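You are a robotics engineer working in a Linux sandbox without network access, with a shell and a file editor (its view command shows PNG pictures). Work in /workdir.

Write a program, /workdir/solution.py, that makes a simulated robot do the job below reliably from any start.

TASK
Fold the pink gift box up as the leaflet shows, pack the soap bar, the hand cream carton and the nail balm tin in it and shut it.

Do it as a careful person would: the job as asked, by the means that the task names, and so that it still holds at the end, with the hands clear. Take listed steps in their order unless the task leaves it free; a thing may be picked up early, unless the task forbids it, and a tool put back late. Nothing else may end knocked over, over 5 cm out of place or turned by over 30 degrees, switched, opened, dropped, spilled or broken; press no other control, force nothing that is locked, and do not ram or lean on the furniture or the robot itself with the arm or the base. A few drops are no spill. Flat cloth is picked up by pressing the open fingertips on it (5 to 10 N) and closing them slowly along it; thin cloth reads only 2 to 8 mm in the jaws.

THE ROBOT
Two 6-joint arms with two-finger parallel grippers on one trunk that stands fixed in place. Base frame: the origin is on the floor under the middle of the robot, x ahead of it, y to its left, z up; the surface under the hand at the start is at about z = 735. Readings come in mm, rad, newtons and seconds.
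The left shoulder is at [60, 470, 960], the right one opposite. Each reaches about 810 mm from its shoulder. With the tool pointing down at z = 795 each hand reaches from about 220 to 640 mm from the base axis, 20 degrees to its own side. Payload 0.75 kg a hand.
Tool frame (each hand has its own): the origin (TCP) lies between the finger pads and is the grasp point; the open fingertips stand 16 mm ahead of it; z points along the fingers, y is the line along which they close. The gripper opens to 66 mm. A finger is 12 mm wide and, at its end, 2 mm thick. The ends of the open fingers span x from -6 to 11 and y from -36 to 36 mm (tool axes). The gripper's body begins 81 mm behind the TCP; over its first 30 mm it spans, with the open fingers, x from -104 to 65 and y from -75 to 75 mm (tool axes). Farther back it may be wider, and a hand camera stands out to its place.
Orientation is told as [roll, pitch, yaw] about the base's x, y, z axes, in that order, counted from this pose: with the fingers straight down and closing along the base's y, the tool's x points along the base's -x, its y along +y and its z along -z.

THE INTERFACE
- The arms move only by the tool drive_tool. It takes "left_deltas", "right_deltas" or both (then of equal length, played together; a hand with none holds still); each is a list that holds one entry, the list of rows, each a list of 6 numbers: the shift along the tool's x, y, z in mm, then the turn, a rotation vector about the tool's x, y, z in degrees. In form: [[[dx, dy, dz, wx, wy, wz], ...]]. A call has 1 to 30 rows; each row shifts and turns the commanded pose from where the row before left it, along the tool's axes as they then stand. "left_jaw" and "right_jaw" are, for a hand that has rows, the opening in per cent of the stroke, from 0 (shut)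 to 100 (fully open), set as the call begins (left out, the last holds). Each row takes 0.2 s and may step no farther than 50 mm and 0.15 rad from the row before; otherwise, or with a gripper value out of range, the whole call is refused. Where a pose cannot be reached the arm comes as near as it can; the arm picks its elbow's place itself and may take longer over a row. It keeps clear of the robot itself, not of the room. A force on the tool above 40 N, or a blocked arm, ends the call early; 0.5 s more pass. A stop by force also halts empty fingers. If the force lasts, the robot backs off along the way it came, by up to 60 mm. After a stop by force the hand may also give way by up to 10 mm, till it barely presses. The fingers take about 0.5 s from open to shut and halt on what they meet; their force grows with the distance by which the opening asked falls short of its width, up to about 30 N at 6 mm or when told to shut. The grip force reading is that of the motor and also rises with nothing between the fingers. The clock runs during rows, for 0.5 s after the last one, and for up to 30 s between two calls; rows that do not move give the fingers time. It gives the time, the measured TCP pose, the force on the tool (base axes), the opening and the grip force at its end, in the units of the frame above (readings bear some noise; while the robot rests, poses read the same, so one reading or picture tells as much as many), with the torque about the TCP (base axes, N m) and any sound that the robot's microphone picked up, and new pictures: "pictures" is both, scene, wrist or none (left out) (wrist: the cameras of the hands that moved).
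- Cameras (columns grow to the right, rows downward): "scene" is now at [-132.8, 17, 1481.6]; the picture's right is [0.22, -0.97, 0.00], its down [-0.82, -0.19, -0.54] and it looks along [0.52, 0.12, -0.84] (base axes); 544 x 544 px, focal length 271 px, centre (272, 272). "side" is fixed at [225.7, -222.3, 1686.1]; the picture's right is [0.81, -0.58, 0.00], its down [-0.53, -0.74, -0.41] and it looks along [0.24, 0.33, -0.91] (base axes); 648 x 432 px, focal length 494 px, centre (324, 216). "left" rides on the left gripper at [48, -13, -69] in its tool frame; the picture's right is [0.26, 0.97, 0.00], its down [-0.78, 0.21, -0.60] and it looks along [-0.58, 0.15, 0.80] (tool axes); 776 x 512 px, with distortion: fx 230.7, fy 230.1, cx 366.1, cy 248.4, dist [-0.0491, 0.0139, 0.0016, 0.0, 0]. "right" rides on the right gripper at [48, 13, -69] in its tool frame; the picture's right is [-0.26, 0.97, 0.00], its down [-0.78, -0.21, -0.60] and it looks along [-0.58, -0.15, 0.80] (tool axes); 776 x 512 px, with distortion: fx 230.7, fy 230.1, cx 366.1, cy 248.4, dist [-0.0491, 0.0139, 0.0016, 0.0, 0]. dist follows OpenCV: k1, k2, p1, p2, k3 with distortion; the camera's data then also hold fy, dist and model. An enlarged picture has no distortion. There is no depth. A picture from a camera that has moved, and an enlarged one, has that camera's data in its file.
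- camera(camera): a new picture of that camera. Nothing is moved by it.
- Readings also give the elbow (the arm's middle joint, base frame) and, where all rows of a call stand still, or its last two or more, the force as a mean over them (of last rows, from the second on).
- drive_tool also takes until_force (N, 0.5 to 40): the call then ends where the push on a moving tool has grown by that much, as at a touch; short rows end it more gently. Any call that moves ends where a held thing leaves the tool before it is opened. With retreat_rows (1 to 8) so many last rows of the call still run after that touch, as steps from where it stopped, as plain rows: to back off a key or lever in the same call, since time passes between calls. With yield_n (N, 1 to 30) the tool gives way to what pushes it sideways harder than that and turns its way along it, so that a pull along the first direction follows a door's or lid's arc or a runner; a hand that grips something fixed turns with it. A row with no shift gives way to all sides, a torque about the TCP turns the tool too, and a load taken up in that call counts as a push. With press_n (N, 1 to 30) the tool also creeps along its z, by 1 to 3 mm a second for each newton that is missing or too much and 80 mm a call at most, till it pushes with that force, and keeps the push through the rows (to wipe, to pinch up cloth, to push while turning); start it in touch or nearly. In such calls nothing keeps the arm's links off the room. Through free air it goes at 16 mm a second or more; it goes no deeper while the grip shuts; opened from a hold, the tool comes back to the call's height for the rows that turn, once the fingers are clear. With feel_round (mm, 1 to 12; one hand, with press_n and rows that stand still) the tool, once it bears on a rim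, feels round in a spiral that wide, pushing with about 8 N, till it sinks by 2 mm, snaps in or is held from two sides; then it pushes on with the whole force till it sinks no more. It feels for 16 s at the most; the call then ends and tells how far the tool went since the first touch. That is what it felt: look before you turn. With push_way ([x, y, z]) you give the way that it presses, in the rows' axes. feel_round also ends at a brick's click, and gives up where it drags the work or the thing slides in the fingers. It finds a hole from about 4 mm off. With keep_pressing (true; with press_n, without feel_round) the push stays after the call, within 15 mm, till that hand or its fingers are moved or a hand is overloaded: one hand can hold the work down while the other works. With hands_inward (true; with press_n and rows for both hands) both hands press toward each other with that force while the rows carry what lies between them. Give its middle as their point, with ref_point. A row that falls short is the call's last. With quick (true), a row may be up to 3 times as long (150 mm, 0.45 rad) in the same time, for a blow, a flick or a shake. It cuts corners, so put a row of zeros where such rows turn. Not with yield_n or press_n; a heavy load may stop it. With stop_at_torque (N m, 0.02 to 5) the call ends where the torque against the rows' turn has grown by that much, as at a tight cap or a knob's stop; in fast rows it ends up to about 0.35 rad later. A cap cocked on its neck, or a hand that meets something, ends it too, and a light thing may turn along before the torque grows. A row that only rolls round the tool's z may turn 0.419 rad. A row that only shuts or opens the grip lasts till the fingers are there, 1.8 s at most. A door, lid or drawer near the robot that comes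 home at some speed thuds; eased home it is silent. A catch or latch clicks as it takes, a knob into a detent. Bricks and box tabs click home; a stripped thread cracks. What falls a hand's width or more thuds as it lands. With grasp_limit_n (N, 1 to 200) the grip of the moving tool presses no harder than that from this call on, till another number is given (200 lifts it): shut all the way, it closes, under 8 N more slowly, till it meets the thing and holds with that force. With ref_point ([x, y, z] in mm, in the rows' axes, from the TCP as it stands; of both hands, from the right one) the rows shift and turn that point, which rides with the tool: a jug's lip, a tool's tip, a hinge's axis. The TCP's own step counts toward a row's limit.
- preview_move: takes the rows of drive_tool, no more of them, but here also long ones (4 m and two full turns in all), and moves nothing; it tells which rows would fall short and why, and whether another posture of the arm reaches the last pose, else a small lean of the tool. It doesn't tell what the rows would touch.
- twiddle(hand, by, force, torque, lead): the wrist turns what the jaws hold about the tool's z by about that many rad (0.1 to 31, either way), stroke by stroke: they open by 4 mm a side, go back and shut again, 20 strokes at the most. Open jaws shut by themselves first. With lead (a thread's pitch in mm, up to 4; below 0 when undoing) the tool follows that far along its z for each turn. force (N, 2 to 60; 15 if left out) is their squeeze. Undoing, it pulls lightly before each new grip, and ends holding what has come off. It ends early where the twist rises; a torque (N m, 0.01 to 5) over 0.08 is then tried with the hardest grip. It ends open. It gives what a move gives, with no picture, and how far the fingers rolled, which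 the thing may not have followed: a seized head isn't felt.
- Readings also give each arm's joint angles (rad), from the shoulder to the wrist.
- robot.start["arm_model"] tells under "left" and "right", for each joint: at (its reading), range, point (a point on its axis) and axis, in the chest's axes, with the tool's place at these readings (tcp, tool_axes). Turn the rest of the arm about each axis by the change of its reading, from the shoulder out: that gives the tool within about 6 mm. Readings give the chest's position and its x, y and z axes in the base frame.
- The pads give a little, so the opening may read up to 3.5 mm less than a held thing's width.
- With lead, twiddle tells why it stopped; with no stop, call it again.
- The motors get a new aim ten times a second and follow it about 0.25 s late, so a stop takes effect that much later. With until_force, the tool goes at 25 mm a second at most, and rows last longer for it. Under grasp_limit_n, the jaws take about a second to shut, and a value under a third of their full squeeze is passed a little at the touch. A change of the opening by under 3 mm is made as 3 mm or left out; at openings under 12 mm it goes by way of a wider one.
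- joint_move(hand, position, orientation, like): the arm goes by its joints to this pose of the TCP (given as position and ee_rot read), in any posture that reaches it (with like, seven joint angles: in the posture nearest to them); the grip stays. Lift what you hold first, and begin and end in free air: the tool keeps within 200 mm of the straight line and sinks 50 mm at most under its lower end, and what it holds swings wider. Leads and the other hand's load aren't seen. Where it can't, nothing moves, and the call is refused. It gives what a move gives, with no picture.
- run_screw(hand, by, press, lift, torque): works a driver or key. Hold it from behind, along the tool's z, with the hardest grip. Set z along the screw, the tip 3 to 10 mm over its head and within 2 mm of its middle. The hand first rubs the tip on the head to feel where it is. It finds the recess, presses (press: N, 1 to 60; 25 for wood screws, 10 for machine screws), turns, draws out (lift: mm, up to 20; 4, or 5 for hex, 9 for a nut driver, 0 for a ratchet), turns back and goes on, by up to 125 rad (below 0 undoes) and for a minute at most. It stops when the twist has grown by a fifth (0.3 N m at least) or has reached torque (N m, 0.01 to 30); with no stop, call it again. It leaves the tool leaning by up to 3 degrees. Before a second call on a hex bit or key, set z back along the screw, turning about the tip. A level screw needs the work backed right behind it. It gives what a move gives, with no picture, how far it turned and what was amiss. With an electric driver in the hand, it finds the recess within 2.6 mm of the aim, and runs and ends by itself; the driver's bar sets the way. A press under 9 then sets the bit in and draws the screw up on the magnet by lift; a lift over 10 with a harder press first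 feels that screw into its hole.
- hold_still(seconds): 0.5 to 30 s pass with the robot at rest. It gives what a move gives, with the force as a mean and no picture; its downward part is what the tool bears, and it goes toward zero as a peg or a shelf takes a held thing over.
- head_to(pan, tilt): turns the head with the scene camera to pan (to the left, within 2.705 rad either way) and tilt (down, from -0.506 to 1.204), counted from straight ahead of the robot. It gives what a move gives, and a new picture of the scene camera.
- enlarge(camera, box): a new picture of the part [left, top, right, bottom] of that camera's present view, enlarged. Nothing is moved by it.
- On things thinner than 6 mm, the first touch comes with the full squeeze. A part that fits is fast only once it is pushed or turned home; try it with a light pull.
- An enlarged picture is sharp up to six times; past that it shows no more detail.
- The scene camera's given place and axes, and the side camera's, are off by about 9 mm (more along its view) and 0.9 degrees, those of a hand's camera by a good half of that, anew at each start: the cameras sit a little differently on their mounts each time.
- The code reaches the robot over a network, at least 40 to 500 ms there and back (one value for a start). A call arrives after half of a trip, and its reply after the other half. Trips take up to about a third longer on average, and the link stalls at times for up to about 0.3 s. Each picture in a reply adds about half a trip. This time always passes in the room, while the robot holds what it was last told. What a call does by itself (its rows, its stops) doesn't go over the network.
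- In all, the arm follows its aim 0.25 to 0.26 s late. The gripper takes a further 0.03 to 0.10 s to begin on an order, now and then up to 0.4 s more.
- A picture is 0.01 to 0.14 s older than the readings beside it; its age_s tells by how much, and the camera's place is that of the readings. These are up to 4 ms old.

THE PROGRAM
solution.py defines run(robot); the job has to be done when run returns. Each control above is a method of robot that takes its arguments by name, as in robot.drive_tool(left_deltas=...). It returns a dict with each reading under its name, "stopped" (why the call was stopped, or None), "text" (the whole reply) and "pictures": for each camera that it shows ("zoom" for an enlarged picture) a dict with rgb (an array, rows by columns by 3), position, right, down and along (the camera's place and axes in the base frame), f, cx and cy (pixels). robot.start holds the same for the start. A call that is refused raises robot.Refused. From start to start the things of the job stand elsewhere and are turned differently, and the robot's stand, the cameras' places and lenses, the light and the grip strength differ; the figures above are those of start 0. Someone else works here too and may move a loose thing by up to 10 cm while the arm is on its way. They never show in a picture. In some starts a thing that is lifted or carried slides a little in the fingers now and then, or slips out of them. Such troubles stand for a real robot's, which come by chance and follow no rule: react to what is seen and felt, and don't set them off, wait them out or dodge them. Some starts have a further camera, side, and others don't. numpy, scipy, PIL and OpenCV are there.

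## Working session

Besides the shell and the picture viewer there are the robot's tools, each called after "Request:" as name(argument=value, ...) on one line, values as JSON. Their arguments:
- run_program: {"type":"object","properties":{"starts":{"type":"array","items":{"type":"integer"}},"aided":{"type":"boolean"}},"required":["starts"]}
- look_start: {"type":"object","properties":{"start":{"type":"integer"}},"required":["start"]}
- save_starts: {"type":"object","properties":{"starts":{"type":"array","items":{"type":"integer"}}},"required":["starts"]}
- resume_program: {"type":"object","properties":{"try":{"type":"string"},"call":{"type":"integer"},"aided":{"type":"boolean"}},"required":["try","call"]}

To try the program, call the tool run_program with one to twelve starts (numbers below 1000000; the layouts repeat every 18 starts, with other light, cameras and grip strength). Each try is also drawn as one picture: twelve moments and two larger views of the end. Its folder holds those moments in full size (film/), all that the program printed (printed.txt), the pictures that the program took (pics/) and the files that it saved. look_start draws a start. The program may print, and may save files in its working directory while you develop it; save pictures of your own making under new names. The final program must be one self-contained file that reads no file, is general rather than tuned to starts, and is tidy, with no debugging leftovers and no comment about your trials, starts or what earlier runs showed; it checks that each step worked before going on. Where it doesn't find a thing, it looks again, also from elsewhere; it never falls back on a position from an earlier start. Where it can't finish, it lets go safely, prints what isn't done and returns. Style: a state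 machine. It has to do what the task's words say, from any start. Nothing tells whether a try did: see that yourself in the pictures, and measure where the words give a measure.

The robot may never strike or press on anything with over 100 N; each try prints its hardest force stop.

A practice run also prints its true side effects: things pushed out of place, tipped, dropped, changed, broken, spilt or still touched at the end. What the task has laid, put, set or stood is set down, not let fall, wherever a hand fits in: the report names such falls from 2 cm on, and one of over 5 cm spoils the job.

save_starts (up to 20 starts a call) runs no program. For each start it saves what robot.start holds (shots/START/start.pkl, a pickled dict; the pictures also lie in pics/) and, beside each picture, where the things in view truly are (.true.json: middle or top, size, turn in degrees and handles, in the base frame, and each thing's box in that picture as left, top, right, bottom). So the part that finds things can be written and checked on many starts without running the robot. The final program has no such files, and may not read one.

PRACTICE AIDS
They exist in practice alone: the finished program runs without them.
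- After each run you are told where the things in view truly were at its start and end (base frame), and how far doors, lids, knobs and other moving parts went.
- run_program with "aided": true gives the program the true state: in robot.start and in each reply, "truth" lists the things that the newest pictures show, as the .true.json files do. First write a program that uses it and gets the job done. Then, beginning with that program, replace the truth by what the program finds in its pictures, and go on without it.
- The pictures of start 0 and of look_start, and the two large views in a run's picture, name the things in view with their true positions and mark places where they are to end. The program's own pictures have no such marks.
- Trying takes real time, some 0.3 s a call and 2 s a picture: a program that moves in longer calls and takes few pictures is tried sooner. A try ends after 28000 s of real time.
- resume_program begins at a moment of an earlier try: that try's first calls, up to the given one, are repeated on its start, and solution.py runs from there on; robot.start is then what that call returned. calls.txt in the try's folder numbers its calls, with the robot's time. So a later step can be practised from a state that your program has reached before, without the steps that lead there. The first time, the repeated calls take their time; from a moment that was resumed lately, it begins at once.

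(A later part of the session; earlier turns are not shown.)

```bash
cd /workdir && cat dev/devkit.py dev/fake.py && sed -n 1,250p dev/prim.py
```

```text
import pickle
np.set_printoptions(suppress=True,linewidth=200,precision=1)
NAMES={'pink gift box left side':'left','pink gift box right side':'right','pink gift box front wall':'front','pink gift box wall top':'rim','pink gift box inner wall':'inner','pink gift box back wall':'back','pink gift box lid':'lid','pink gift box lid flap':'flap','pink gift box left lid wing':'left wing','pink gift box right lid wing':'right wing','pink gift box left front ear':'left front ear','pink gift box right front ear':'right front ear','pink gift box left back ear':'left back ear','pink gift box right back ear':'right back ear'}
def true_box(reply):
    T={t['name']:t for t in reply.get('truth',[])}
    ang={NAMES[n]:t['now'] for n,t in T.items() if n in NAMES}
    b=T.get('pink gift box')
    return b,ang
def tool_R(box,yaw,lean_to=0,lean=0):
    "yaw 0: tool x toward box -y; fingers point toward box azimuth lean_to by lean"
    R=turn(vec(sind(lean_to),-cosd(lean_to),0),lean)@turn(UP,yaw+90)@TOOL_DOWN
    return box.R@R
def lens(p):
    v=View(p); v.rgb=v.smooth=v.light=v.pink=None; return v
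class Count:
    def __init__(s,r,n=0): s._r=r; s.n=n; s.start=r.start; s.Refused=r.Refused
    def __getattr__(s,k):
        f=getattr(s._r,k)
        def g(**kw): s.n+=1; return f(**kw)
        return g
def _plain(o,memo):
    if isinstance(o,dict): return {'__d':[(_plain(k,memo),_plain(v,memo)) for k,v in o.items()]}
    if isinstance(o,(list,tuple)): return type(o)(_plain(v,memo) for v in o)
    if type(o).__name__ in globals() and hasattr(o,'__dict__') and not isinstance(o,np.ndarray):
        if id(o) in memo: return {'__r':id(o)}
        memo[id(o)]=1
        return {'__c':type(o).__name__,'id':id(o),'v':_plain({k:v for k,v in o.__dict__.items() if k not in('robot','reply','out','rgb','smooth','light','pink')},memo)}
    return o
def _build(o,memo):
    if isinstance(o,dict):
        if '__d' in o: return {_build(k,memo):_build(v,memo) for k,v in o['__d']}
        if '__r' in o: return memo[o['__r']]
        x=memo[o['id']]=object.__new__(globals()[o['__c']]); x.__dict__.update(_build(o['v'],memo)); return x
    if isinstance(o,(list,tuple)): return type(o)(_build(v,memo) for v in o)
    return o
def resume(robot):
    import base64
    m=object.__new__(Dev); m.__dict__.update(_build(pickle.loads(base64.b64decode(CK)),{})); m.robot=Count(robot,CKN); m.reply=robot.start; m.out=open('out.txt','w'); m.fixtures=[PLATFORM]; m.carton=getattr(m,'carton',None) or Carton(m.box); return m
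class Dev(Planner):
    def __init__(s,robot):
        super().__init__(Count(robot)); s.cams={k:lens(robot.start['pictures'][k]) for k in('scene','side')}; s.L=s.arms['left']; s.R=s.arms['right']; s.out=open('out.txt','w')
    def say(s,*a): print(*a,file=s.out); s.out.flush()
    def park_q(s,arm): return s.posture(arm,Pose((330,arm.sign*400,980),TOOL_DOWN))
    def calib(s):
        for arm in s.arms.values():
            arm.mount,q=find_mount(s.robot.start['pictures'][arm.side],arm.sign)
        b,_=true_box(s.robot.start); P=np.array(POSES); k=np.argmin(np.abs(P[:,:2]-b['centre'][:2]).sum(1))
        s.box=box=box_pose(P[k,0],P[k,1],np.degrees(P[k,2])); s.carton=Carton(box)
        s.swing({a:s.park_q(a) for a in s.arms.values()})
        for arm in s.arms.values():
            d=np.degrees(np.arctan2(*(box.p-arm.pivots[1])[1::-1]))-np.degrees(P[k,2])
            for (x,y,z),yaw,lt,ln in (((0,110,190),0,d,15 if arm.sign>0 else 35),((-arm.sign*30,70,110),-50*arm.sign,d,20),((arm.sign*10,90,120),50*arm.sign,d+60,25),((-arm.sign*50,60,110),0,d-60,25),((0,130,100),0,d,10),((60,40,130),20,d+30,30)):
                q=s.posture(arm,tool_pose(box((x,y,z)),tool_R(box,yaw,lt,ln)))
                if q is None or q[4]<0.25: s.say('skip',arm.side,x,y,z,q); continue
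                s.swing({arm:q})
                v=View(s.robot.camera(camera=arm.side)['pictures'][arm.side],arm.camera_pose())
                pose,W,n=fit_flat(v,box,(30,20,12,6,3,3))
                arm.sightings.append((arm.q,pose,W)); e=arm.calibrate()
                s.say(arm.side,n,v.pose.twist_to(pose)[:3],e,(arm.q-q)*1000)
            s.swing({arm:s.park_q(arm)})
            s.say((arm.errors/ERROR_SPREAD),arm.droop)
    def dump(s,name):
        d={k:v for k,v in s.__dict__.items() if k not in('robot','reply','out')}
        open(f'ck_{name}_{s.robot.n}.pkl','wb').write(pickle.dumps(_plain(d,{})))
    def shot(s,tag='',cam='side',w=200,at=(0,30,20)):
        c=s.cams[cam]; u=c.project(s.box(at)); k=c.focal[0]/np.linalg.norm(s.box(at)-c.pose.p); h=w*k*c.size[1]/c.size[0]; w=w*k
        u=np.clip(u,[w+1,h+1],np.array(c.size)-[w+1,h+1])
        r=s.robot.enlarge(camera=cam,box=[int(u[0]-w),int(u[1]-h),int(u[0]+w),int(u[1]+h)])
        b,ang=true_box(r)
        s.say(tag,'|',b and (b['centre'],b['yaw'],b['tilt']),{k:v for k,v in ang.items() if abs(v)>0.5})
        return r
    def tip(s,arm,at=TIP): return s.box.inv()(arm.true_pose()(at))
POSES=[[322.6542, 89.7177, -0.9133], [359.2501, 98.5343, -1.1374], [311.5915, 27.4133, -1.3888], [337.2598, 19.2706, -0.8961], [326.2471, 66.864, -0.9494], [343.6553, 33.2092, -1.2382], [333.7727, 70.3689, -0.9584], [329.5497, 217.1344, -0.5335], [326.5962, 226.9468, -0.966], [354.2162, 64.5819, -1.0117], [359.8326, -26.5564, -0.8777], [337.3098, 142.2777, -0.4513], [261.3836, 169.7177, -0.8503], [274.2034, 148.5849, -1.4049], [279.7234, -8.7714, -1.8111], [359.7877, 235.8676, -0.9612], [316.0995, 255.331, -1.1564], [334.6753, 166.4034, -0.8915]]
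def brief(ang): return ' '.join(f"{''.join(w[0] for w in k.split()) if ' ' in k else k[:3]}={ang[k]:.0f}" for k in PANELS if abs(ang.get(k,0))>1.5)
def wshot(m,arm,tag=''):
    r=m.robot.camera(camera=arm.side); b,ang=true_box(r)
    m.say(tag,'|',b and (b['centre'],b['yaw'],b['tilt']),brief(ang))
    return ang

def truth_carton(reply,old):
    T={t['name']:t for t in reply.get('truth',[])}
    b,ang=true_box(reply)
    c=Carton(old.pose,{**old.angles,**ang}); obs=[]
    if b: c.angles['floor']=c.angles['back'] if b['tilt']>10 and abs(b['tilt']-c.angles['back'])<3 else 0
    for n,t in T.items():
        if n in NAMES:
            k=NAMES[n]; o=np.array(PANELS[k][3]); mid=(o.min(0)+o.max(0))/2
            if k in('front','back','lid','left','right') or 'ear' in k:
                obs.append((c.pose.inv()(c.frame(k)(vec(*mid,0))),vec(*t['centre'])))
    if len(obs)<2: return c
    A,B=np.array(obs).swapaxes(0,1)
    y0=np.degrees(np.arctan2(old.pose.R[1,0],old.pose.R[0,0]))
    f=least_squares(lambda x:(box_pose(*x)(A)-B)[:,:2].ravel(),[old.pose.p[0],old.pose.p[1],y0])
    c.pose=box_pose(*f.x); return c
def look(m,tag='',cam='scene',w=230,at=(0,30,40)):
    m.box=m.carton.pose
    c=m.cams[cam]; u=c.project(m.box(at)); k=c.focal[0]/np.linalg.norm(m.box(at)-c.pose.p); h=w*k*c.size[1]/c.size[0]; w=w*k
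    u=np.clip(u,[w+1,h+1],np.array(c.size)-[w+1,h+1])
    r=m.robot.enlarge(camera=cam,box=[int(u[0]-w),int(u[1]-h),int(u[0]+w),int(u[1]+h)])
    new=truth_carton(r,m.carton); d=m.carton.pose.inv()@new.pose; b,_=true_box(r)
    m.say(tag,'| moved',d.p[:2],np.degrees(rotvec(d.R))[2].round(1),'tilt',b and b['tilt'],brief(new.angles))
    m.carton=new; m.box=new.pose
    return r
def why(m,plans,stages,n=3):
    ranked=m.rank(plans); m.say('why: ranked',len(ranked),'of',len(plans))
    rows=[]
    for p in ranked[:60]:
        T=[]
        for pose,gap,bulk,st in zip(p.poses,p.gaps,p.bulk,stages):
            pts=pose(hand_points(gap)); fa=bulk[-7:]
            T.append([pts[-len(BODY_POINTS):,2].min()-TABLE-6,min(f.distance(pts) for f in m.fixtures)-6,min(f.distance(fa) for f in m.fixtures)-FOREARM+5,hand_distance(pose,gap,st.shunned)*2-2,hand_distance(pose,gap,st.everything,False)-4,cdist(fa,st.everything[::6]).min()-FOREARM])
        rows.append((np.min(T),p,np.array(T)))
    for r,p,T in sorted(rows,key=lambda x:-x[0])[:n]:
        report(m,p,'  '); m.say('    table,fix,forefix,finger,body,fore',T.min(0),T.argmin(0))
def flog(m,arm,t,keys=('front','rim','inner')):
    r=m.robot.camera(camera=arm.side); b,ang=true_box(r)
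    m.say(t,m.tip(arm),m.carton.pose.R.T@arm.force,arm.gap,m.reply[arm.side+'_gripper_force'],'|',b and b['tilt'],[ang.get(k) for k in keys]); return ang
# dry run of solution.py against a kinematic stand-in
import sys,pickle,numpy as np,os
sys.path.insert(0,'/workdir/tmp'); from truth import start
os.makedirs('/tmp/fake',exist_ok=True); src=open('/workdir/solution.py').read(); os.chdir('/tmp/fake')
G={'__name__':'sol'}; exec(compile(src,'/workdir/solution.py','exec'),G)
class Fake:
    class Refused(Exception): pass
    def __init__(s,i): s.start=start(i)
    def __getattr__(s,k): return lambda **kw:{}
def play(self,paths,pushes=None,jaws=None,rest=1,free=False,**o):
    for a,p in paths.items():
        if len(p): a.q=np.array(p[-1]); a.q_goal=a.q.copy()
    for a,g in (jaws or {}).items(): a.gap=g
    self.reply={'left_gripper_force':0,'right_gripper_force':0,'text':''}
    return True
G['Motion'].play=play; G['wshot']=lambda *a,**k:{}
def look(m,tag='',**k):
    A=m.carton.angles; m.box=m.carton.pose
    if tag=='started': A['left' if A['left']<1 else 'right']=15
    elif tag=='stroke': k=sys._getframe(2).f_locals; A[k['name']]=0.615*k['top']-4 if k['done'] else 28
    elif tag=='wall': A['left' if A['left']<50 else 'right']=86
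    elif tag in A: A[tag]=88
    elif tag in G.get('FAKE',{}): A.update(G['FAKE'][tag])
G['look']=look
try: G['run'](Fake(int(sys.argv[1])))
finally: print(open('out.txt').read())

def axes_of(z,y):
    z=unit(z); y=unit(y-z*(y@z)); return np.c_[cross(y,z),y,z]
def report(m,p,tag): m.say(tag,p.arm.side,{k:round(float(v),1) for k,v in p.__dict__.items() if k not in('arm','poses','path','effort','bulk') and np.isscalar(v)},'q',p.path[0],p.path[-1])
def grip(m,arm): return m.reply[arm.side+'_gripper_force']
def pointing(azimuth,lean): return vec(cosd(azimuth)*sind(lean),sind(azimuth)*sind(lean),-cosd(lean))
SKIN=Solid(finger_corners(1,0,60)).edge_points(1.5)
def skin(finger,gap): return (SKIN+(0,gap/2,0))*(1,finger,1)
def overlap(points,carton,name):
    "how far points stand through a panel from its outer side"
    local=carton.frame(name).inv()(points)
    edges=PANEL_EDGES[name]
    inside=(local[:,:2]@edges[:,:2].T+edges[:,2]<0).all(1)
    return local[inside,2].max(initial=-FAR)+CARD/2
PANEL_EDGES={n:ConvexHull(p[3]).equations for n,p in PANELS.items()}
def press_on(carton,name,spot,R,finger,gap):
    "the tool pose at which one finger, its tip over `spot`, just touches the panel's outer face"
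    names=(name,) if isinstance(name,str) else name
    frame=carton.frame(names[0])
    pose=tool_pose(frame(vec(*spot,0)),R,TIP+(0,finger*(gap/2+.4),0))
    points=pose(skin(finger,gap))
    if gap<1: points=np.vstack([points,pose(skin(-finger,gap))])
    return pose.shifted(-frame.R[:,2]*max(overlap(points,carton,n) for n in names if n==names[0] or carton.angles['inner']<3))
def start_wall(m,name,level=-1.6,N=11,F=7,top=30):
    s=-1 if name=='left' else 1
    def pose(y,pitch,flip,roll,gap,a=5.5,z=CARD):
        R=turn((0,-s,0),roll)@turn((1,0,0),pitch)@axes_of(-UP,vec(flip*s,0,0))
        down=R.T@-UP
        at=vec(3.5+4.85*np.sign(down[0])*(abs(pitch)>3),-flip*(gap/2-0.4),16)
        return m.carton.pose@tool_pose((s*(86-a),y,z),R,at)
    ROLL=30
    plans=[Plan(arm,[pose(y,pitch,flip,-2,66,9,25),pose(y,pitch,flip,-2,66,9),pose(y,pitch,flip,ROLL/2,56),pose(y,pitch,flip,ROLL,54)],(66,66,56,54),(pitch/20)**2+(y/40)**2,y=y,pitch=pitch,flip=flip)
        for arm in m.arms.values() for y in(-30,0,30) for pitch in range(-36,37,12) for flip in(1,-1)]
    touch=('floor',name,name+' front ear',name+' back ear')
    stages=[Stage(m.carton.bent({name:a}),touch) for a in(0,0,18,33)]
    p=m.choose(plans,stages,name); report(m,p,name); arm=p.arm
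    P=lambda *a,**k:pose(p.y,p.pitch,p.flip,*a,**k)
    def tips():
        T=m.carton.pose.inv()@arm.true_pose(); c=[T(finger_corners(f,arm.gap)[:4]) for f in(-p.flip,p.flip)]
        return [k[k[:,2].argmin()] for k in c]
    def log(t): m.say(t,*tips(),m.carton.pose.R.T@arm.force,arm.gap,grip(m,arm))
    let_go(m); m.park(m.other(arm))
    G=66; A=10
    m.travel(arm,p.path[0],G)
    m.move(arm,P(level,G,A,9),free=True); m.settle(arm,P(level,G,A,8),1.0,3); log('hover')
    m.move(arm,P(level,G,A,3.5),speed=1.5,rest=0)
    m.move(arm,push=np.linspace(arm.push,(0,0,-N),4),rest=1); log('down')
    a0=86-s*tips()[0][0]
    for attempt in range(3):
        a=86-s*tips()[0][0]
        m.move(arm,P(level,a0+51,a,3.5),speed=1,jaw=a0+51,rest=2); log('near')
        m.move(arm,jaw=a0+45,grasp_limit_n=F,rest=3); log('closed')
        a=86-s*tips()[0][0]; g=arm.gap
        m.move(arm,P(8,g,a,3.5),speed=3,rest=0)
        m.move(arm,P(top,g,a,3.5),speed=5); log(top)
        held=arm.gap>a0+46; wshot(m,arm,'up')
        m.move(arm,P(top,66,a,3.5),jaw=66,rest=1,speed=2,grasp_limit_n=200)
        if held: break
        m.move(arm,P(level,66,a,3.5),speed=8); log('again')
    m.move(arm,arm.true_pose().shifted(UP*2),push=(0,0,0),rest=0)
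    m.move(arm,arm.true_pose().shifted(UP*30))
    look(m,'started')
TIPS=np.vstack([finger_corners(1,0)[:4],finger_corners(-1,0)[:4]])
def pin_plans(m,arm,spots):
    plans=[]; both=np.vstack([skin(1,0),skin(-1,0)])-TIP
    for lean in(0,15,27,38,48,60):
        for az in range(0,360,30) if lean else(0,):
          for yaw in range(0,360,45):
            R=axes_of(pointing(az,lean),vec(cosd(yaw),sind(yaw),0))
            at=TIPS[(TIPS@R.T)[:,2].argmin()]
            for x,y,c,*wall in spots:
                if wall:
                    inward=vec(0,1,0) if wall[0]=='front' else vec(-np.sign(x),0,0)
                    if R[:,2]@inward<0.5: continue
                    pts=both@R.T; pts=pts[np.abs(pts@inward+12)<(3.3 if wall[0]=='front' else 1.2)]
                    g=m.carton.pose@tool_pose((x,y,53),R,TIP+R.T@pts[pts[:,2].argmin()])
                elif lean>50: continue
                else: g=m.carton.pose@tool_pose((x,y,CARD),R,at)
                plans.append(Plan(arm,[g.shifted(UP*25),g.shifted(UP*(5 if wall else 0))],0,(lean/(70 if wall else 40))**2+c,x=x,y=y,lean=lean,az=az,yaw=yaw,goal=g))
    return plans
def pin(m,p,force=8):
    arm=p.arm; report(m,p,'pin')
    m.travel(arm,p.path[0],0)
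    g=p.goal
    m.move(arm,g.shifted(UP*8),free=True); m.move(arm,g.shifted(UP*.5),speed=2)
    m.move(arm,push=np.linspace(arm.push,(0,0,-force),3),rest=1); m.say('pinned',arm.force)
    m.holder=arm; m.hold_at=(p.x,p.y)
def let_go(m):
    arm=getattr(m,'holder',None)
    if arm:
        m.move(arm,arm.true_pose().shifted(UP*3),push=(0,0,0),rest=0); m.move(arm,arm.true_pose().shifted(UP*25)); m.holder=None
def team(m,build,spots,flat,what):
    "build(arms) -> plans, stages"
    import time; t0=time.process_time()
    plans,stages=build(list(m.arms.values()))
    holder=getattr(m,'holder',None)
    works=[p for arm in m.arms.values() for p in m.best([p for p in plans if p.arm is arm],stages,count=16)]
    if not works: why(m,plans,stages); raise Trouble('no hand for '+what)
    moving=Stage(m.carton,flat); moving.shunned=np.vstack([moving.shunned]+[s.everything[i%2::2] for i,s in enumerate(stages)]); 
    moving.everything=moving.shunned=moving.shunned[moving.shunned[:,2]>TABLE+CARD+1]
    t1=time.process_time()
    cost,p,h=m.pair(works,m.rank([p for arm in m.arms.values() for p in pin_plans(m,arm,spots)]),[moving,moving])
    m.say('planning',round(t1-t0,1),round(time.process_time()-t1,1),'cost',cost)
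    if holder and any(np.hypot(x-m.hold_at[0],y-m.hold_at[1])<1 for x,y,*c in spots) and m.clearance(holder.true_pose().shifted(UP*6),holder.gap,m.bulk(holder)[-7:],moving)>0:
        keep=m.best([q for q in build([m.other(holder)])[0]],stages,m.bulk(holder))
        if keep and keep[0].cost<cost+2: report(m,keep[0],what+' (kept)'); return keep[0]
    if h is None: raise Trouble('no hold for '+what)
    worker=p.arm
    let_go(m); m.park(worker); pin(m,h)
    look(m,'held')
    plans,stages=build([worker])
    p=m.choose(plans,stages,what,m.bulk(h.arm)); report(m,p,what); m.say('apart',apart(p.bulk[None],m.bulk(h.arm))); return p
import copy
FLOOR_SPOTS=[(x,y,0) for x in(-60,-20,20,60) for y in(-35,0,35)]
def push_wall(m,name,top=144,hold=10):
    s=-1 if name=='left' else 1; gap=30
    def build(arms):
        c=m.carton; a0=c.angles[name]; plans=[]
        angles=[a0,a0,a0,30,50,72,95,120,top]
        states=[c.bent({name:a}) for a in angles]
        for lean in(12,22,32,42):
          for skew in(-60,-40,-20,0,20,40,60):
            for twist in(-25,0,25):
              for flip in(1,-1):
                R=c.pose.R@axes_of(pointing(90+90*s+skew,lean),flip*s*vec(cosd(twist),sind(twist),0))
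                inward=-s*c.pose.R[:,0]
                corners=finger_corners(flip,gap,20); tip,rise=corners[:4]@R.T,(corners[4:]-corners[:4])@R.T/20
                k=((tip+10*rise)@(inward+UP)).argmax()
                ramp=np.degrees(np.arctan2(-rise[k]@inward,rise[k,2]))
                if ramp<5: continue
                depth=(min(20,52.5*sind(a0)-3.5)-(tip[k,2]-tip[:,2].min()))/rise[k,2]
                at=R.T@(tip[k]+depth*rise[k])
                def edge(c,bias): return tool_pose(c.frame(name)(vec(s*(138.5-bias),0,-CARD/2)),R,at)
                out=edge(c,0).shifted(-(9+depth*np.tan(np.radians(ramp)))*inward)
                poses=[out.shifted(UP*25),out]+[edge(st,3) for st in states[2:5]]+[press_on(st,name,(s*127,0),R,flip,gap) for st in states[5:]]
                for y in(-35,0,35):
                    ps=[p.shifted(c.pose.R[:,1]*y) for p in poses]
                    plans+=[Plan(arm,ps,gap,(max(0,30-ramp)/15)**2+(skew/60)**2+(twist/30)**2+(y/50)**2,y=y,lean=lean,skew=skew,twist=twist,flip=flip,ramp=ramp) for arm in arms]
        return plans,[Stage(st,(name,name+' front ear',name+' back ear')) for st in states]
    p=team(m,build,FLOOR_SPOTS,('floor',),name); arm=p.arm
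    m.travel(arm,p.path[0],gap)
    m.move(arm,p.poses[1].shifted(UP*6),free=True); m.move(arm,p.poses[1],speed=3); m.move(arm,p.poses[2],speed=3)
    m.move(arm,*p.poses[3:5],speed=4); m.move(arm,*p.poses[5:],speed=6)
    m.robot.hold_still(seconds=hold); m.say(m.carton.pose.R.T@arm.force); wshot(m,arm,'top')
    m.move(arm,*p.poses[-2:-5:-1],speed=10)
    m.move(arm,p.poses[-4].shifted(UP*45))
    look(m,'wall')
FLAT_SPOTS=[(x,y,0) for x in(-50,0,50) for y in(-145,-90,0,90,150)]
def clamp(carton,name,spot,inward,pitch,flip):
    "tool pose with the fingertips on both faces of a panel at `spot`, pointing along `inward` turned by pitch"
    F=carton.frame(name); n=F.R[:,2]
    return tool_pose(F(vec(*spot,0)),turn(n,pitch)@axes_of(F.R@vec(*inward,0),flip*n))
def swivel_ear(m,name,top=148,hold=10):
    wall=PANELS[name][0]; s=-1 if wall=='left' else 1; e=-1 if 'front' in name else 1
    def build(arms):
        c=m.carton; plans=[]; a0=c.angles[name]
        angles=[a0,a0,30,60,90,120,top,90]
        states=[c.bent({name:a}) for a in angles]
        for pitch in(-30,-20,-10,0,10,20,30):
            for flip in(1,-1):
                poses=[clamp(st,name,(s*121,e*94),(-s,0),pitch,flip) for st in states]
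                for i in(0,-1): poses[i]=poses[i].shifted(-poses[i].R[:,2]*35)
                plans+=[Plan(arm,poses,[24,24,2,2,2,2,2,16],(pitch/30)**2,pitch=pitch,flip=flip) for arm in arms]
        return plans,[Stage(st,(name,)) for st in states]
    p=team(m,build,FLAT_SPOTS,('floor','front','rim','inner','back','lid','left wing','right wing','flap'),name); arm=p.arm
    c=m.carton
    P=lambda a:clamp(c.bent({name:a}),name,(s*121,e*94),(-s,0),p.pitch,p.flip)
    m.travel(arm,p.path[0],24)
    m.move(arm,p.poses[1],speed=10,free=True)
    m.move(arm,jaw=0,rest=2); m.say('clamped',arm.gap,grip(m,arm))
    m.move(arm,*[P(a) for a in np.linspace(c.angles[name],top,16)[1:]],speed=22); m.say(c.pose.R.T@arm.force,arm.gap)
    m.robot.hold_still(seconds=hold); wshot(m,arm,'top')
    m.move(arm,*[P(a) for a in np.linspace(top,88,6)[1:]],speed=26,rest=0)
    m.move(arm,jaw=16)
    m.move(arm,p.poses[-1],speed=12)
    look(m,name)
def tip_up(m,name,angle=60,hold=8,goal=None,end=0):
    "clamps a side wall and pitches the box about the front or back crease"
    e=-1 if name=='front' else 1
    c=m.carton; there=Carton(goal or c.pose,{**c.angles,'floor':0})
    def pitched(a):
        return Carton(pivot(there.pose((0,e*59.5,CARD/2)),there.pose.R[:,0],-e*a)@there.pose,{**c.angles,name:max(a,c.angles[name])})
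    states=[c,c,there,pitched(angle/2),pitched(angle),pitched(end)]
    plans=[]; 
    for wall,s in(('left',-1),('right',1)):
        own=[]
        for pitch in range(-50,51,10):
            for flip in(1,-1):
              for y in(-15,0,15):
                poses=[clamp(st,wall,(s*120,y),(-s,0),pitch,flip) for st in states]
                for i in(0,-1): poses[i]=poses[i].shifted(-poses[i].R[:,2]*35)
                own+=[Plan(arm,poses,[24,24,2,2,2,16],(pitch/50)**2+(y/30)**2,pitch=pitch,flip=flip,s=s,y=y,wall=wall) for arm in m.arms.values()]
        plans+=m.best(own,[Stage(st,(wall,)) for st in states])
    p=min(plans,key=lambda p:p.cost); arm=p.arm; wall=p.__dict__.pop('wall'); report(m,p,'tip up')
    P=lambda st:clamp(st,wall,(p.s*120,p.y),(-p.s,0),p.pitch,p.flip)
    let_go(m); m.park(m.other(arm)); m.travel(arm,p.path[0],24)
    m.move(arm,p.poses[1],speed=10,free=True)
    m.move(arm,jaw=0,rest=2); m.say('clamped',arm.gap,grip(m,arm))
    if c.angles['floor']: m.move(arm,*[P(c.bent({'floor':a})) for a in np.linspace(c.angles['floor'],0,6)[1:]],speed=14)
    if goal: m.move(arm,P(there).shifted(UP*2),speed=10); m.carton=there; look(m,'dragged')
    if angle:
        m.move(arm,*[P(pitched(a)) for a in np.linspace(0,angle,8)[1:]],speed=14); m.say(c.pose.R.T@arm.force,arm.gap)
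        m.robot.hold_still(seconds=hold); wshot(m,arm,'top')
        m.move(arm,*[P(pitched(a)) for a in np.linspace(angle,end,8)[1:]],speed=14)
    m.move(arm,jaw=16)
    m.move(arm,p.poses[-1],speed=12)
    look(m,'tipped')
BACK_SPOTS=[(x,y,(y>100)*3) for x in(-65,-30,30,65) for y in(30,85,150)]
BACK_FLAT=('floor','back','lid','left wing','right wing','flap')
def curled(c,front,curl): return c.bent({'front':front,'rim':min(90,curl),'inner':max(0,curl-90)})
def raise_front(m):
    GAP=44; SLOT=10; SLOTS=[10,10,10,7,7,30,30]
    def build(arms):
        c=m.carton; a0=c.angles['front']; plans=[]
        lift=[c.bent({'front':a}) for a in (a0,a0,a0,a0+12,a0+24,68,76)]
        bend=[curled(c,*k) for k in((78,0),(70,14),(58,35),(46,58),(35,82),(40,45),(40,45))]
        for x in(-20,0,20):
          for lean in(0,12):
            for pitch in(-30,-15,0,15,30):
              for flip in(1,-1):
                poses=[]
                def axes(tilt): return c.pose.R@turn((1,0,0),tilt)@turn((0,1,0),pitch)@axes_of(-UP,vec(0,flip,0))
                for st in lift:
                    k=(st.angles['front']-a0)/(76-a0)
                    depth=14+10*k
                    poses.append(tool_pose(st.frame('inner')(vec(x+60*np.tan(np.radians(pitch)),-167.1+2*(1-k),0)),axes(lean*(1-k)),TIP+vec(0,-flip*(GAP/2-.4+.095*depth),-depth)))
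                poses[1]=poses[1].shifted(c.pose.R@vec(0,-10-14*np.tan(np.radians(lean+5)),0)); poses[0]=poses[1].shifted(UP*30)
                for st,slot in zip(bend,SLOTS):
                    d=8-5*st.angles['rim']/90
                    A,B=st.frame('front')(vec(x,-111.5+d,CARD/2)),st.frame('inner')(vec(x,-167.1,-CARD/2))
                    v=c.pose.R.T@(B-A)
                    tilt=np.degrees(np.arctan2(-v[1],v[2])-np.arcsin((slot-.8)/np.linalg.norm(v))-.095/cosd(pitch))
                    poses.append(tool_pose(A,axes(tilt),TIP+vec(0,flip*(slot/2-.4),0)))
                poses[-2]=clamp(bend[-2],'inner',(x,-140),(0,1),pitch,flip)
                poses[-1]=poses[-2].shifted(-poses[-2].R[:,2]*55)
                plans+=[Plan(arm,poses,[GAP]*7+SLOTS,((12-lean)/20)**2+(pitch/30)**2,x=x,lean=lean,pitch=pitch,flip=flip) for arm in arms]
        return plans,[Stage(st,('inner','rim','front')) for st in lift+bend]
    p=team(m,build,BACK_SPOTS,BACK_FLAT,'front'); arm=p.arm
    def log(t): m.say(t,m.tip(arm),m.carton.pose.R.T@arm.force,arm.gap,grip(m,arm)); wshot(m,arm)
    m.travel(arm,p.path[0],GAP)
    m.move(arm,p.poses[1],speed=8,free=True); m.move(arm,p.poses[2],speed=4)
    m.move(arm,*p.poses[3:7],speed=6); log('up')
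    m.move(arm,p.poses[6].shifted(-p.flip*p.poses[6].R[:,1]*(GAP-SLOT-8)/2),speed=12,jaw=SLOT+8,rest=0)
    m.move(arm,p.poses[7],speed=8); m.move(arm,jaw=SLOT); log('deep')
    for i in range(8,12): m.move(arm,p.poses[i],speed=12,jaw=p.gaps[i]); log(i)
    m.robot.hold_still(seconds=8); log('bent')
    m.move(arm,p.poses[12],speed=14,jaw=30); m.move(arm,p.poses[13],speed=12)
    look(m,'raised')
def roll_front(m,trace=False):
    def build(arms):
```

```bash
cd /workdir && sed -n 250,522p dev/prim.py
```

```text
    def build(arms):
        c=m.carton; a0=c.angles['front']; b0=c.angles['rim']+c.angles['inner']; plans=[]
        # front, curl, radius, gap
        KEYS=[(a0-10,b0,39,0),(a0-10,b0,39,0),(a0+4,b0+6,39,0),(76,b0+18,39,16),(84,72,40,36),(86,92,40,60),(88,115,40,60),(90,135,41,46),(90,152,42,32),(90,166,42,20),(90,180,42,8)]
        states=[curled(c,*k[:2]) for k in KEYS]
        for x in(-40,-15,15,40):
            for pitch in(-30,-15,0,15,30):
              for flip in(1,-1):
                R=c.pose.R@turn((0,1,0),pitch)@axes_of(-UP,vec(0,flip,0))
                poses=[press_on(st,'inner',(x,-116.2-k[2]),R,flip,k[3]) for k,st in zip(KEYS,states)]
                poses[0]=poses[0].shifted(UP*30)
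                plans+=[Plan(arm,poses,[k[3] for k in KEYS],(pitch/30)**2,x=x,pitch=pitch,flip=flip) for arm in arms]
        return plans,[Stage(st,('front','rim','inner','left front ear','right front ear')) for st in [c,c]+states[2:]]
    p=team(m,build,BACK_SPOTS,BACK_FLAT,'roll'); arm=p.arm
    def log(t): m.say(t,m.tip(arm,TIP+(0,p.flip*arm.gap/2,0)),m.carton.pose.R.T@arm.force,arm.gap,grip(m,arm),m.reply['text'][-100:] if 'click' in m.reply['text'] else ''); wshot(m,arm)
    m.travel(arm,p.path[0],0)
    m.move(arm,p.poses[1],speed=8,free=True)
    for i in range(2,len(p.poses)): m.move(arm,p.poses[i],speed=7,jaw=p.gaps[i],rest=0); trace and log(i)
    m.move(arm,jaw=0,rest=3); log('pinch')
    return p,log
def lock_tabs(m,arm):
    L=m.other(arm)
    m.move(arm,jaw=0,rest=3,grasp_limit_n=4)
    let_go(m)
    r=m.robot.camera(camera=arm.side); m.carton=truth_carton(r,m.carton).bent({'front':89.7,'rim':74,'inner':106}); m.box=m.carton.pose
    c=m.carton; plans=[]
    for lean in(0,15,27,38):
        for az in (150,180,210):
          for yaw in (0,180):
            R=axes_of(pointing(az+180,lean),vec(cosd(yaw),sind(yaw),0))
            for x in(-70,-50):
                g=c.pose@tool_pose((x,-56,55),R)
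                plans.append(Plan(L,[g.shifted(UP*25),g],0,(lean/40)**2,x=x,lean=lean,az=az,yaw=yaw))
    st=Stage(c,('front','rim','inner','left front ear'))
    p=m.choose(plans,[st,st],'top',m.bulk(arm)); report(m,p,'top')
    m.travel(L,p.path[0],0)
    m.move(L,p.poses[1].shifted(UP*5),free=True); m.settle(L,p.poses[1].shifted(UP*3),0.8)
    m.move(L,p.poses[1],speed=2)
    m.move(L,push=np.linspace(L.push,(0,0,-12),3),rest=1)
    m.move(L,p.poses[0],push=(0,0,0))
    m.move(arm,jaw=30,rest=3,grasp_limit_n=200)
    m.move(arm,arm.true_pose(arm.q_goal).shifted(UP*65),speed=12)
    look(m,'locked')
FRONT_SPOTS=[(x,y,0,'side') for x in(-86,86) for y in(-25,10)]
def fork_lift(c,name,spot,R,flip,gap,angles):
    poses=[]
    for k,a in enumerate(angles):
        depth=16+8*max(0,k-2)/(len(angles)-3)
        poses.append(tool_pose(c.bent({'back':a}).frame(name)(vec(*spot,0)),R,TIP+vec(0,flip*(gap/2-.4+.095*depth),-depth)))
    poses[1]=poses[1].shifted(c.pose.R@vec(0,18,0)); poses[0]=poses[1].shifted(UP*35)
    return poses
def fold_wing(m,name,top=163,hold=10):
    s=-1 if 'left' in name else 1; GAP=44
    def W(c,a,pitch,last,flip):
        k=np.clip((a-115)/30,0,1); F=c.bent({'back':84,name:a}).frame(name); n=F.R[:,2]
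        return tool_pose(F(vec(s*120,198,0)),turn(n,-s*(pitch+(last-pitch)*k))@axes_of(-F.R[:,1],-flip*n),TIP-(0,0,7))
    def build(arms):
        c=m.carton; plans=[]; b0=c.angles['back']; a0=c.angles[name]
        backs=[b0,b0,b0,b0+(84-b0)/3,b0+2*(84-b0)/3,84]; A=(a0,30,60,90,115,145,155,95)
        turns=[c.bent({'back':84,name:a,'flap':-10*(a>140)}) for a in A]
        for pitch in(0,10,20,30):
          for last in(25,35):
            for flip in(1,-1):
                poses=[W(c,a,pitch,last,flip) for a in A]
                poses=fork_lift(c,name,(s*117,207),turn(c.pose.R[:,0],6)@poses[0].R,flip,GAP,backs)+poses
                plans+=[Plan(arm,poses,[GAP]*6+[2]*7+[20],((pitch-last)/30)**2+(last<30),pitch=pitch,last=last,flip=flip) for arm in arms]
        return plans,[Stage(st,(name,'flap','lid')) for st in [c.bent({'back':b}) for b in backs]+turns]
    p=team(m,build,FRONT_SPOTS,('floor',),name); arm=p.arm
    c=m.carton
    def P(a): return W(c,a,p.pitch,p.last,p.flip)
    def log(t): m.say(t,m.tip(arm),m.carton.pose.R.T@arm.force,arm.gap,grip(m,arm)); wshot(m,arm)
    m.travel(arm,p.path[0],GAP)
    m.move(arm,p.poses[1],speed=10,free=True)
    m.move(arm,*p.poses[2:6],speed=9); log('lifted')
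    m.move(arm,p.poses[6],speed=12,jaw=0,rest=2); log('clamped')
    m.move(arm,*[P(a) for a in np.linspace(c.angles[name],115,12)[1:]],speed=22); log(115)
    m.move(arm,*[P(a) for a in np.linspace(115,top,7)[1:]],speed=22)
    m.robot.hold_still(seconds=hold); log('top')
    m.move(arm,*[P(a) for a in np.linspace(top,95,8)[1:]],speed=26,rest=0)
    m.move(arm,jaw=20)
    m.move(arm,P(95).shifted(UP*50),speed=12)
    look(m,name)
def bend_flap(m,top=100):
    GAP=44
    def build(arms):
        c=m.carton; plans=[]; b0=c.angles['back']
        backs=[b0,b0,b0,b0+(75-b0)/3,b0+2*(75-b0)/3,75]
        turns=[c.bent({'back':b,'flap':a}) for b,a in ((75,0),(62,28),(b0+3,55),(b0,78),(b0,top),(b0,58),(b0,58))]
        for x in(-35,0,35):
          for pitch in(-40,-20,0,20,40):
            for flip in(1,-1):
                poses=[clamp(st,'flap',(x,248),(0,-1),pitch,-flip) for st in turns]
                poses[-1]=poses[-1].shifted(-poses[-1].R[:,2]*45)
                poses=fork_lift(c,'flap',(x-21*np.tan(np.radians(pitch)),269.3),turn(c.pose.R[:,0],15)@poses[0].R,flip,GAP,backs)+poses
                plans+=[Plan(arm,poses,[GAP]*6+[2]*5+[24]*2,(pitch/40)**2,x=x,pitch=pitch,flip=flip) for arm in arms]
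        return plans,[Stage(st,('flap',)) for st in [c.bent({'back':b}) for b in backs]+turns]
    p=team(m,build,FRONT_SPOTS,('floor',),'flap'); arm=p.arm
    def log(t): m.say(t,m.tip(arm),m.carton.pose.R.T@arm.force,arm.gap,grip(m,arm)); wshot(m,arm)
    m.travel(arm,p.path[0],GAP)
    m.move(arm,p.poses[1],speed=10,free=True)
    m.move(arm,*p.poses[2:6],speed=9)
    m.move(arm,p.poses[6],speed=12,jaw=0,rest=2); log('clamped')
    m.move(arm,*p.poses[7:11],speed=14); log('top')
    m.move(arm,p.poses[9],p.poses[11],speed=20,rest=0); m.move(arm,jaw=24); m.move(arm,p.poses[12],speed=14)
    look(m,'flap bent')
def roll_flap(m,top=165):
    def build(arms):
        c=m.carton; b0=c.angles['back']; a0=c.angles['flap']; plans=[]
        KEYS=[(b0-5,a0,0),(b0-5,a0,0),(b0,a0+2,0),((b0+84)/2,a0+5,0),(84,a0+12,20),(86,95,48),(86,115,48),(86,135,32),(86,152,20),(86,top,2+35*sind(top))]
        states=[c.bent({'back':k[0],'flap':k[1]}) for k in KEYS]
        for x in(-35,0,35):
            for pitch in(-40,-20,0,20,40):
              for flip in(1,-1):
                R=c.pose.R@turn((0,1,0),pitch)@axes_of(-UP,vec(0,-flip,0))
                poses=[press_on(st,'flap',(x,224+33),R,flip,k[2]) for k,st in zip(KEYS,states)]
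                poses[0]=poses[0].shifted(UP*30)
                plans+=[Plan(arm,poses,[k[2] for k in KEYS],(pitch/30)**2,x=x,pitch=pitch,flip=flip) for arm in arms]
        return plans,[Stage(st,('flap','lid')) for st in [c,c]+states[2:]]
    p=team(m,build,FRONT_SPOTS,('floor',),'roll flap'); arm=p.arm
    def log(t): m.say(t,m.tip(arm,TIP+(0,p.flip*arm.gap/2,0)),m.carton.pose.R.T@arm.force,arm.gap,grip(m,arm)); wshot(m,arm)
    m.travel(arm,p.path[0],0)
    m.move(arm,p.poses[1],speed=8,free=True)
    for i in range(2,len(p.poses)):
        m.move(arm,p.poses[i],speed=8,jaw=p.gaps[i],rest=0)
        if i in(4,5,7,9): log(i)
    m.robot.hold_still(seconds=8)
    m.move(arm,p.poses[-1].shifted(-m.carton.pose.R[:,1]*18),jaw=60,speed=8)
    m.move(arm,p.poses[-1].shifted(UP*70-m.carton.pose.R[:,1]*18),speed=8)
    look(m,'flap rolled')
SHUT=np.vstack([finger_corners(1,0,20),finger_corners(-1,0,20)])
def flank(R,way):
    "the shut fingers' foremost tip corner along `way` and how far their flank overhangs that way, in degrees"
    tip,root=SHUT[[0,1,2,3,8,9,10,11]]@R.T,SHUT[[4,5,6,7,12,13,14,15]]@R.T
    k=((tip+root)@way).argmax(); rise=root[k]-tip[k]
    return R.T@tip[k],np.degrees(np.arctan2(rise@way,rise[2]))
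def shut_lid(m):
    c=m.carton; b0,l0=c.angles['back'],c.angles['lid']; f0=c.angles['flap']; Y=c.pose.R[:,1]
    KEYS=[(b0,l0,f0,22)]*3+[(b0+(90-b0)*k,l0,f0,22) for k in(1/3,2/3,1)]+[(91,l0+(46-l0)*k,f0,22) for k in(1/3,2/3,1)]+[(90,48,f0,55),(90,62,f0,55),(90,62,103,55),(90,76,97,55),(90,91,90,55)]
    states=[c.bent({'back':b,'lid':l,'flap':f}) for b,l,f,d in KEYS]
    plans=[]
    for back in(-15,0,15):
      for side in(-45,-30,-15,0,15,30,45):
        for yaw in(0,90,180,270):
            R=c.pose.R@turn((0,1,0),side)@turn((1,0,0),-back)@axes_of(-UP,vec(cosd(yaw),sind(yaw),0))
            at,flare=flank(R,-Y); poses=[]
            for (b,l,f,d),st in zip(KEYS,states):
                if b+l-90<flare+10: poses.append(tool_pose(st.frame('lid')(vec(0,224,-CARD/2))+d*c.pose.R@vec(0,sind(max(flare,b+l-90)),-cosd(max(flare,b+l-90))),R,at))
                else: poses.append(press_on(st,'lid',(0,224-d),R,1,0))
            phi=b0+l0+f0-90
            poses[1]=poses[1].shifted(Y*(12+max(0,45*(np.tan(np.radians(flare))*cosd(phi)-sind(phi))))); poses[0]=poses[1].shifted(UP*70)
            for x in(-45,0,45):
                plans+=[Plan(arm,[p.shifted(c.pose.R[:,0]*x) for p in poses],0,(side/45)**2+((back-5)/30)**2,x=x,back=back,side=side,yaw=yaw) for arm in m.arms.values()]
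    stages=[Stage(st,('lid','flap')) for st in states]
    works=[p for arm in m.arms.values() for p in m.best([p for p in plans if p.arm is arm],stages,count=16)]
    if not works: why(m,plans,stages)
    tucks=[]
    way=[c.pose.inv()(states[10].bent({'flap':f}).frame('flap')(vec(0,269.3,-CARD/2))) for f in np.linspace(f0,105,5)]
    way=[way[0]+(0,-14,20),way[0]+(0,-14,-12)]+[vec(0,w[1],max(57.5,w[2]-12+2*k)) for k,w in enumerate(way)]
    for lean in(15,27,38,50):
      for side in(-45,-30,-15,0,15,30,45):
        for yaw in range(0,360,45):
            R=c.pose.R@turn((0,1,0),side)@turn((1,0,0),lean)@axes_of(-UP,vec(cosd(yaw),sind(yaw),0))
            at,flare=flank(R,Y)
            if not -30<flare<6: continue
            low=(R@at)[2]-(TIPS@R.T)[:,2].min()
            for x in(-40,0,40):
                tucks+=[Plan(arm,[tool_pose(c.pose(w+(x,0,low)),R,at) for w in way],0,(side/45)**2+((flare+8)/15)**2+low/3,x=x,lean=lean,side=side,yaw=yaw,flare=flare) for arm in m.arms.values()]
    tstage=[Stage(states[11],('flap','front','rim','inner','left front ear','right front ear'))]*len(way)
    full={id(w):w.bulk for w in works}
    for w in works: w.bulk=w.bulk[9:13]
    cost,p,t=m.pair(works,m.rank(tucks),tstage)
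    if p is None:
        for w in works: report(m,w,'work')
        why(m,tucks,tstage); m.say([apart(np.array([h.bulk[-1] for h in m.rank(tucks) if h.arm is not w.arm and m.fits(h,tstage)]),w.bulk).max() for w in works])
    report(m,p,'push'); report(m,t,'tuck')
    A,B=p.arm,t.arm
    moving=Stage(states[9]); moving.everything=moving.shunned=np.vstack([s.everything for s in stages[5:10]])
    moving.everything=moving.shunned=np.vstack([s.everything for s in stages[5:8]])
    hp=pin_plans(m,B,[(x,y,0,'side') for x in(-86,86) for y in(-36,-28)])
    h=m.choose(hp,[stages[0],moving],'hold',full[id(p)][:10])
    let_go(m); m.park(A); pin(m,h)
    def log(arm,t): m.say(t,m.tip(A),c.pose.R.T@A.force,m.tip(B),c.pose.R.T@B.force); wshot(m,arm)
    m.travel(A,p.path[0],0)
    m.move(A,p.poses[1],speed=12,free=True); m.move(A,*p.poses[2:6],speed=9); log(B,'upright')
    m.move(A,*p.poses[6:8],speed=7); log(B,'31'); m.move(A,p.poses[8],speed=4); log(B,'46'); m.move(A,p.poses[9],speed=6); log(B,'slid')
    m.move(B,B.true_pose().shifted(UP*4),push=(0,0,0),rest=0); m.move(B,B.true_pose().shifted(-40*B.true_pose().R[:,2])); m.holder=None
    m.move(A,p.poses[10],speed=4); log(B,'62'); m.carton=states[10]
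    m.travel(B,t.path[0],0); m.move(B,t.poses[1],speed=8,free=True); log(B,'ready'); m.p,m.t=p,t; m.dump('ready')
    m.move(B,*t.poses[2:5],speed=4); log(B,'half'); m.move(B,*t.poses[5:],speed=3); log(B,'in')
    m.move(A,p.poses[12],speed=3); log(B,'76')
    m.move(B,t.poses[-1].shifted(c.pose.R@vec(0,-25,10)),speed=8); log(B,'off')
    m.move(A,p.poses[13],speed=3); log(B,'shut'); m.move(A,push=(0,0,-6)); log(B,'pressed')
    m.move(A,p.poses[13].shifted(UP*50),push=(0,0,0),speed=6); look(m,'free'); m.robot.hold_still(seconds=20); look(m,'later')
def crease(name):
    "middle of a panel's crease in the flat blank, the way out from it, the way along it, the panel's width"
    _,point,axis,outline=PANELS[name]; axis=vec(*axis,0); out=cross(UP,axis); P=np.c_[outline,np.zeros(len(outline))]
    d=(P-vec(*point,0))@out; r=d.max(); edge=P[d>r-0.5]
    return edge.mean(0)-r*out,out,axis,r
def rocked(c):
    "the box rocked back onto its lid"
    return Carton(pivot(c.pose((0,59.5,CARD/2)),c.pose.R[:,0],-c.angles['back'])@c.pose,c.angles)
def fold_flat(m,name,top,inset,ROLL=35,N=12,F=7,level=-1.6):
    mid,out,axis,r=crease(name); wall=name in('left','right')
    def pose(c,y,pitch,flip,roll,gap,a,z=3.5):
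        R=turn(axis,roll)@turn(out,pitch)@axes_of(-UP,flip*out)
        down=R.T@-UP
        at=vec(3.5+4.85*np.sign(down[0])*(abs(pitch)>3),-flip*(gap/2-0.4),16)
        return c.pose@tool_pose(mid-a*out+y*axis+z*UP,R,at)
    if top>120:
        alpha=180-top-1.5; last=85-np.degrees(np.arctan2(r*sind(alpha),r*cosd(alpha)-inset))
    else: last=ROLL
    c=m.carton; base=c; a1=62-r
    plans=[Plan(arm,[pose(c,y,pitch,flip,*k) for k in((-2,66,a1,25),(-2,66,a1),(ROLL/2,60,a1),(ROLL,58,a1),(last,10,inset))],(66,66,60,58,10),(pitch/20)**2+(y/40)**2,y=y,pitch=pitch,flip=flip)
        for arm in m.arms.values() for y in((0,) if 'wing' in name else(-30,0,30)) for pitch in range(-36,37,12) for flip in(1,-1)]
    touch=('floor',name,name+' front ear',name+' back ear') if wall else('lid',name)
    stages=[Stage(base.bent({name:a}),touch) for a in(0,0,22,45,top)]
    if not m.best(plans,stages): why(m,plans,stages)
    p=m.choose(plans,stages,name); report(m,p,name); arm=p.arm
    P=lambda *a,**k:pose(m.carton,p.y,p.pitch,p.flip,*a,**k)
    def tips():
        T=m.carton.pose.inv()@arm.true_pose(); c=[T(finger_corners(f,arm.gap)[:2]) for f in(-p.flip,p.flip)]
        return [vec((k[k[:,2].argmin()]-mid)@out,k[:,2].min()) for k in c]
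    def log(t): m.say(t,*tips(),m.carton.pose.R.T@arm.force,arm.gap,grip(m,arm))
    def lifted(g,share=1):
        spot=m.carton.pose(mid)
        return g.shifted(pivot(m.carton.pose((0,59.5,0)),m.carton.pose.R[:,0],0)(spot)-spot)
    let_go(m); m.park(m.other(arm))
    m.travel(arm,arm.solve(lifted(p.poses[0]),p.path[0])[0],66)
    tilted=False
    def span(a,th,roll):
        d=r*sind(th-roll)-a*sind(roll)
        return max(a*cosd(roll)+r*cosd(th-roll)-0.095*d-1,(a*sind(th)+1)/sind(th-roll) if th-roll>60 else 0)
    def land():
        rest=m.carton.angles[name]
        a0=min(inset,62.5-r*cosd(rest)+0.09*r*sind(rest))
        g=P(level,66,a0,9)
        m.move(arm,lifted(g),free=True); m.settle(arm,lifted(g),1.2,2)
        if tilted: m.move(arm,*[lifted(g,k) for k in(.75,.5,.25,0)],speed=8,rest=0)
        m.move(arm,P(level,66,a0),speed=2,rest=0)
        m.move(arm,push=np.linspace(arm.push,(0,0,-N),3),rest=1); log('down')
        return -tips()[0][0]
    def unfold(a0,roll):
        for gap in np.linspace(arm.gap,66,2+int((66-arm.gap)/14))[1:]: m.move(arm,P(roll,gap,a0),jaw=gap,rest=0,speed=12,grasp_limit_n=200,push=(0,0,-8))
        m.move(arm,P(level,66,a0),speed=12,rest=0,push=(0,0,-N))
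    def leave(a0,z):
        g=P(level,66,a0,9); m.move(arm,g,push=(0,0,0),speed=4,rest=0)
        if tilted: m.move(arm,*[lifted(g,k) for k in(.25,.5,.75,1)],speed=8,rest=0)
        m.move(arm,lifted(P(level,66,a0,z))); look(m,'stroke')
    for visit in range(3):
        if m.carton.angles[name]>23: break
        a0=land(); rest=m.carton.angles[name]
        for stroke in range(4):
            g0=span(a0,rest,0)
            m.move(arm,P(level,g0,a0),speed=1.5,jaw=g0,rest=1)
            m.move(arm,jaw=g0-16,grasp_limit_n=F,rest=1); log('closed')
            d=max(1,r*sind(rest)); way=[]
            for roll in np.linspace(0,ROLL,9)[1:]:
                th=roll+np.degrees(np.arcsin(min(1,(d+a0*sind(roll))/r))); way.append(P(roll,span(a0,th,roll)-roll/9,a0))
            m.move(arm,*way,speed=6,rest=8); log('rolled %.0f'%th)
            rest=0.615*th-9 if arm.gap>g0-14.5 or rest>12 else max(rest,4)
            unfold(a0,ROLL)
            if rest>23: break
        done=False; leave(a0,9)
    a0=land(); rest=m.carton.angles[name]
    m.move(arm,P(6,span(a0,rest,6),a0),speed=4,jaw=span(a0,rest,6),rest=0); at=arm.gap; way=[]
    for th in np.arange(top,rest,-1.0)[::-1]:
        roll=np.clip(th-72,6,last); gap=span(a0,th,roll)
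        if at-gap>5.5 or (th==top and at-gap>2):
            m.move(arm,P(roll,gap,a0),speed=30,jaw=gap,rest=0,grasp_limit_n=14); at=gap; log('%.0f %.0f'%(th,gap))
    if top>120:
        m.move(arm,P(last,gap,a0),speed=3,push=(0,0,-16),jaw=0,rest=2); log('shut')
    m.robot.hold_still(seconds=8); log('held'); wshot(m,arm)
    unfold(a0,roll); done=True; leave(a0,62)
```

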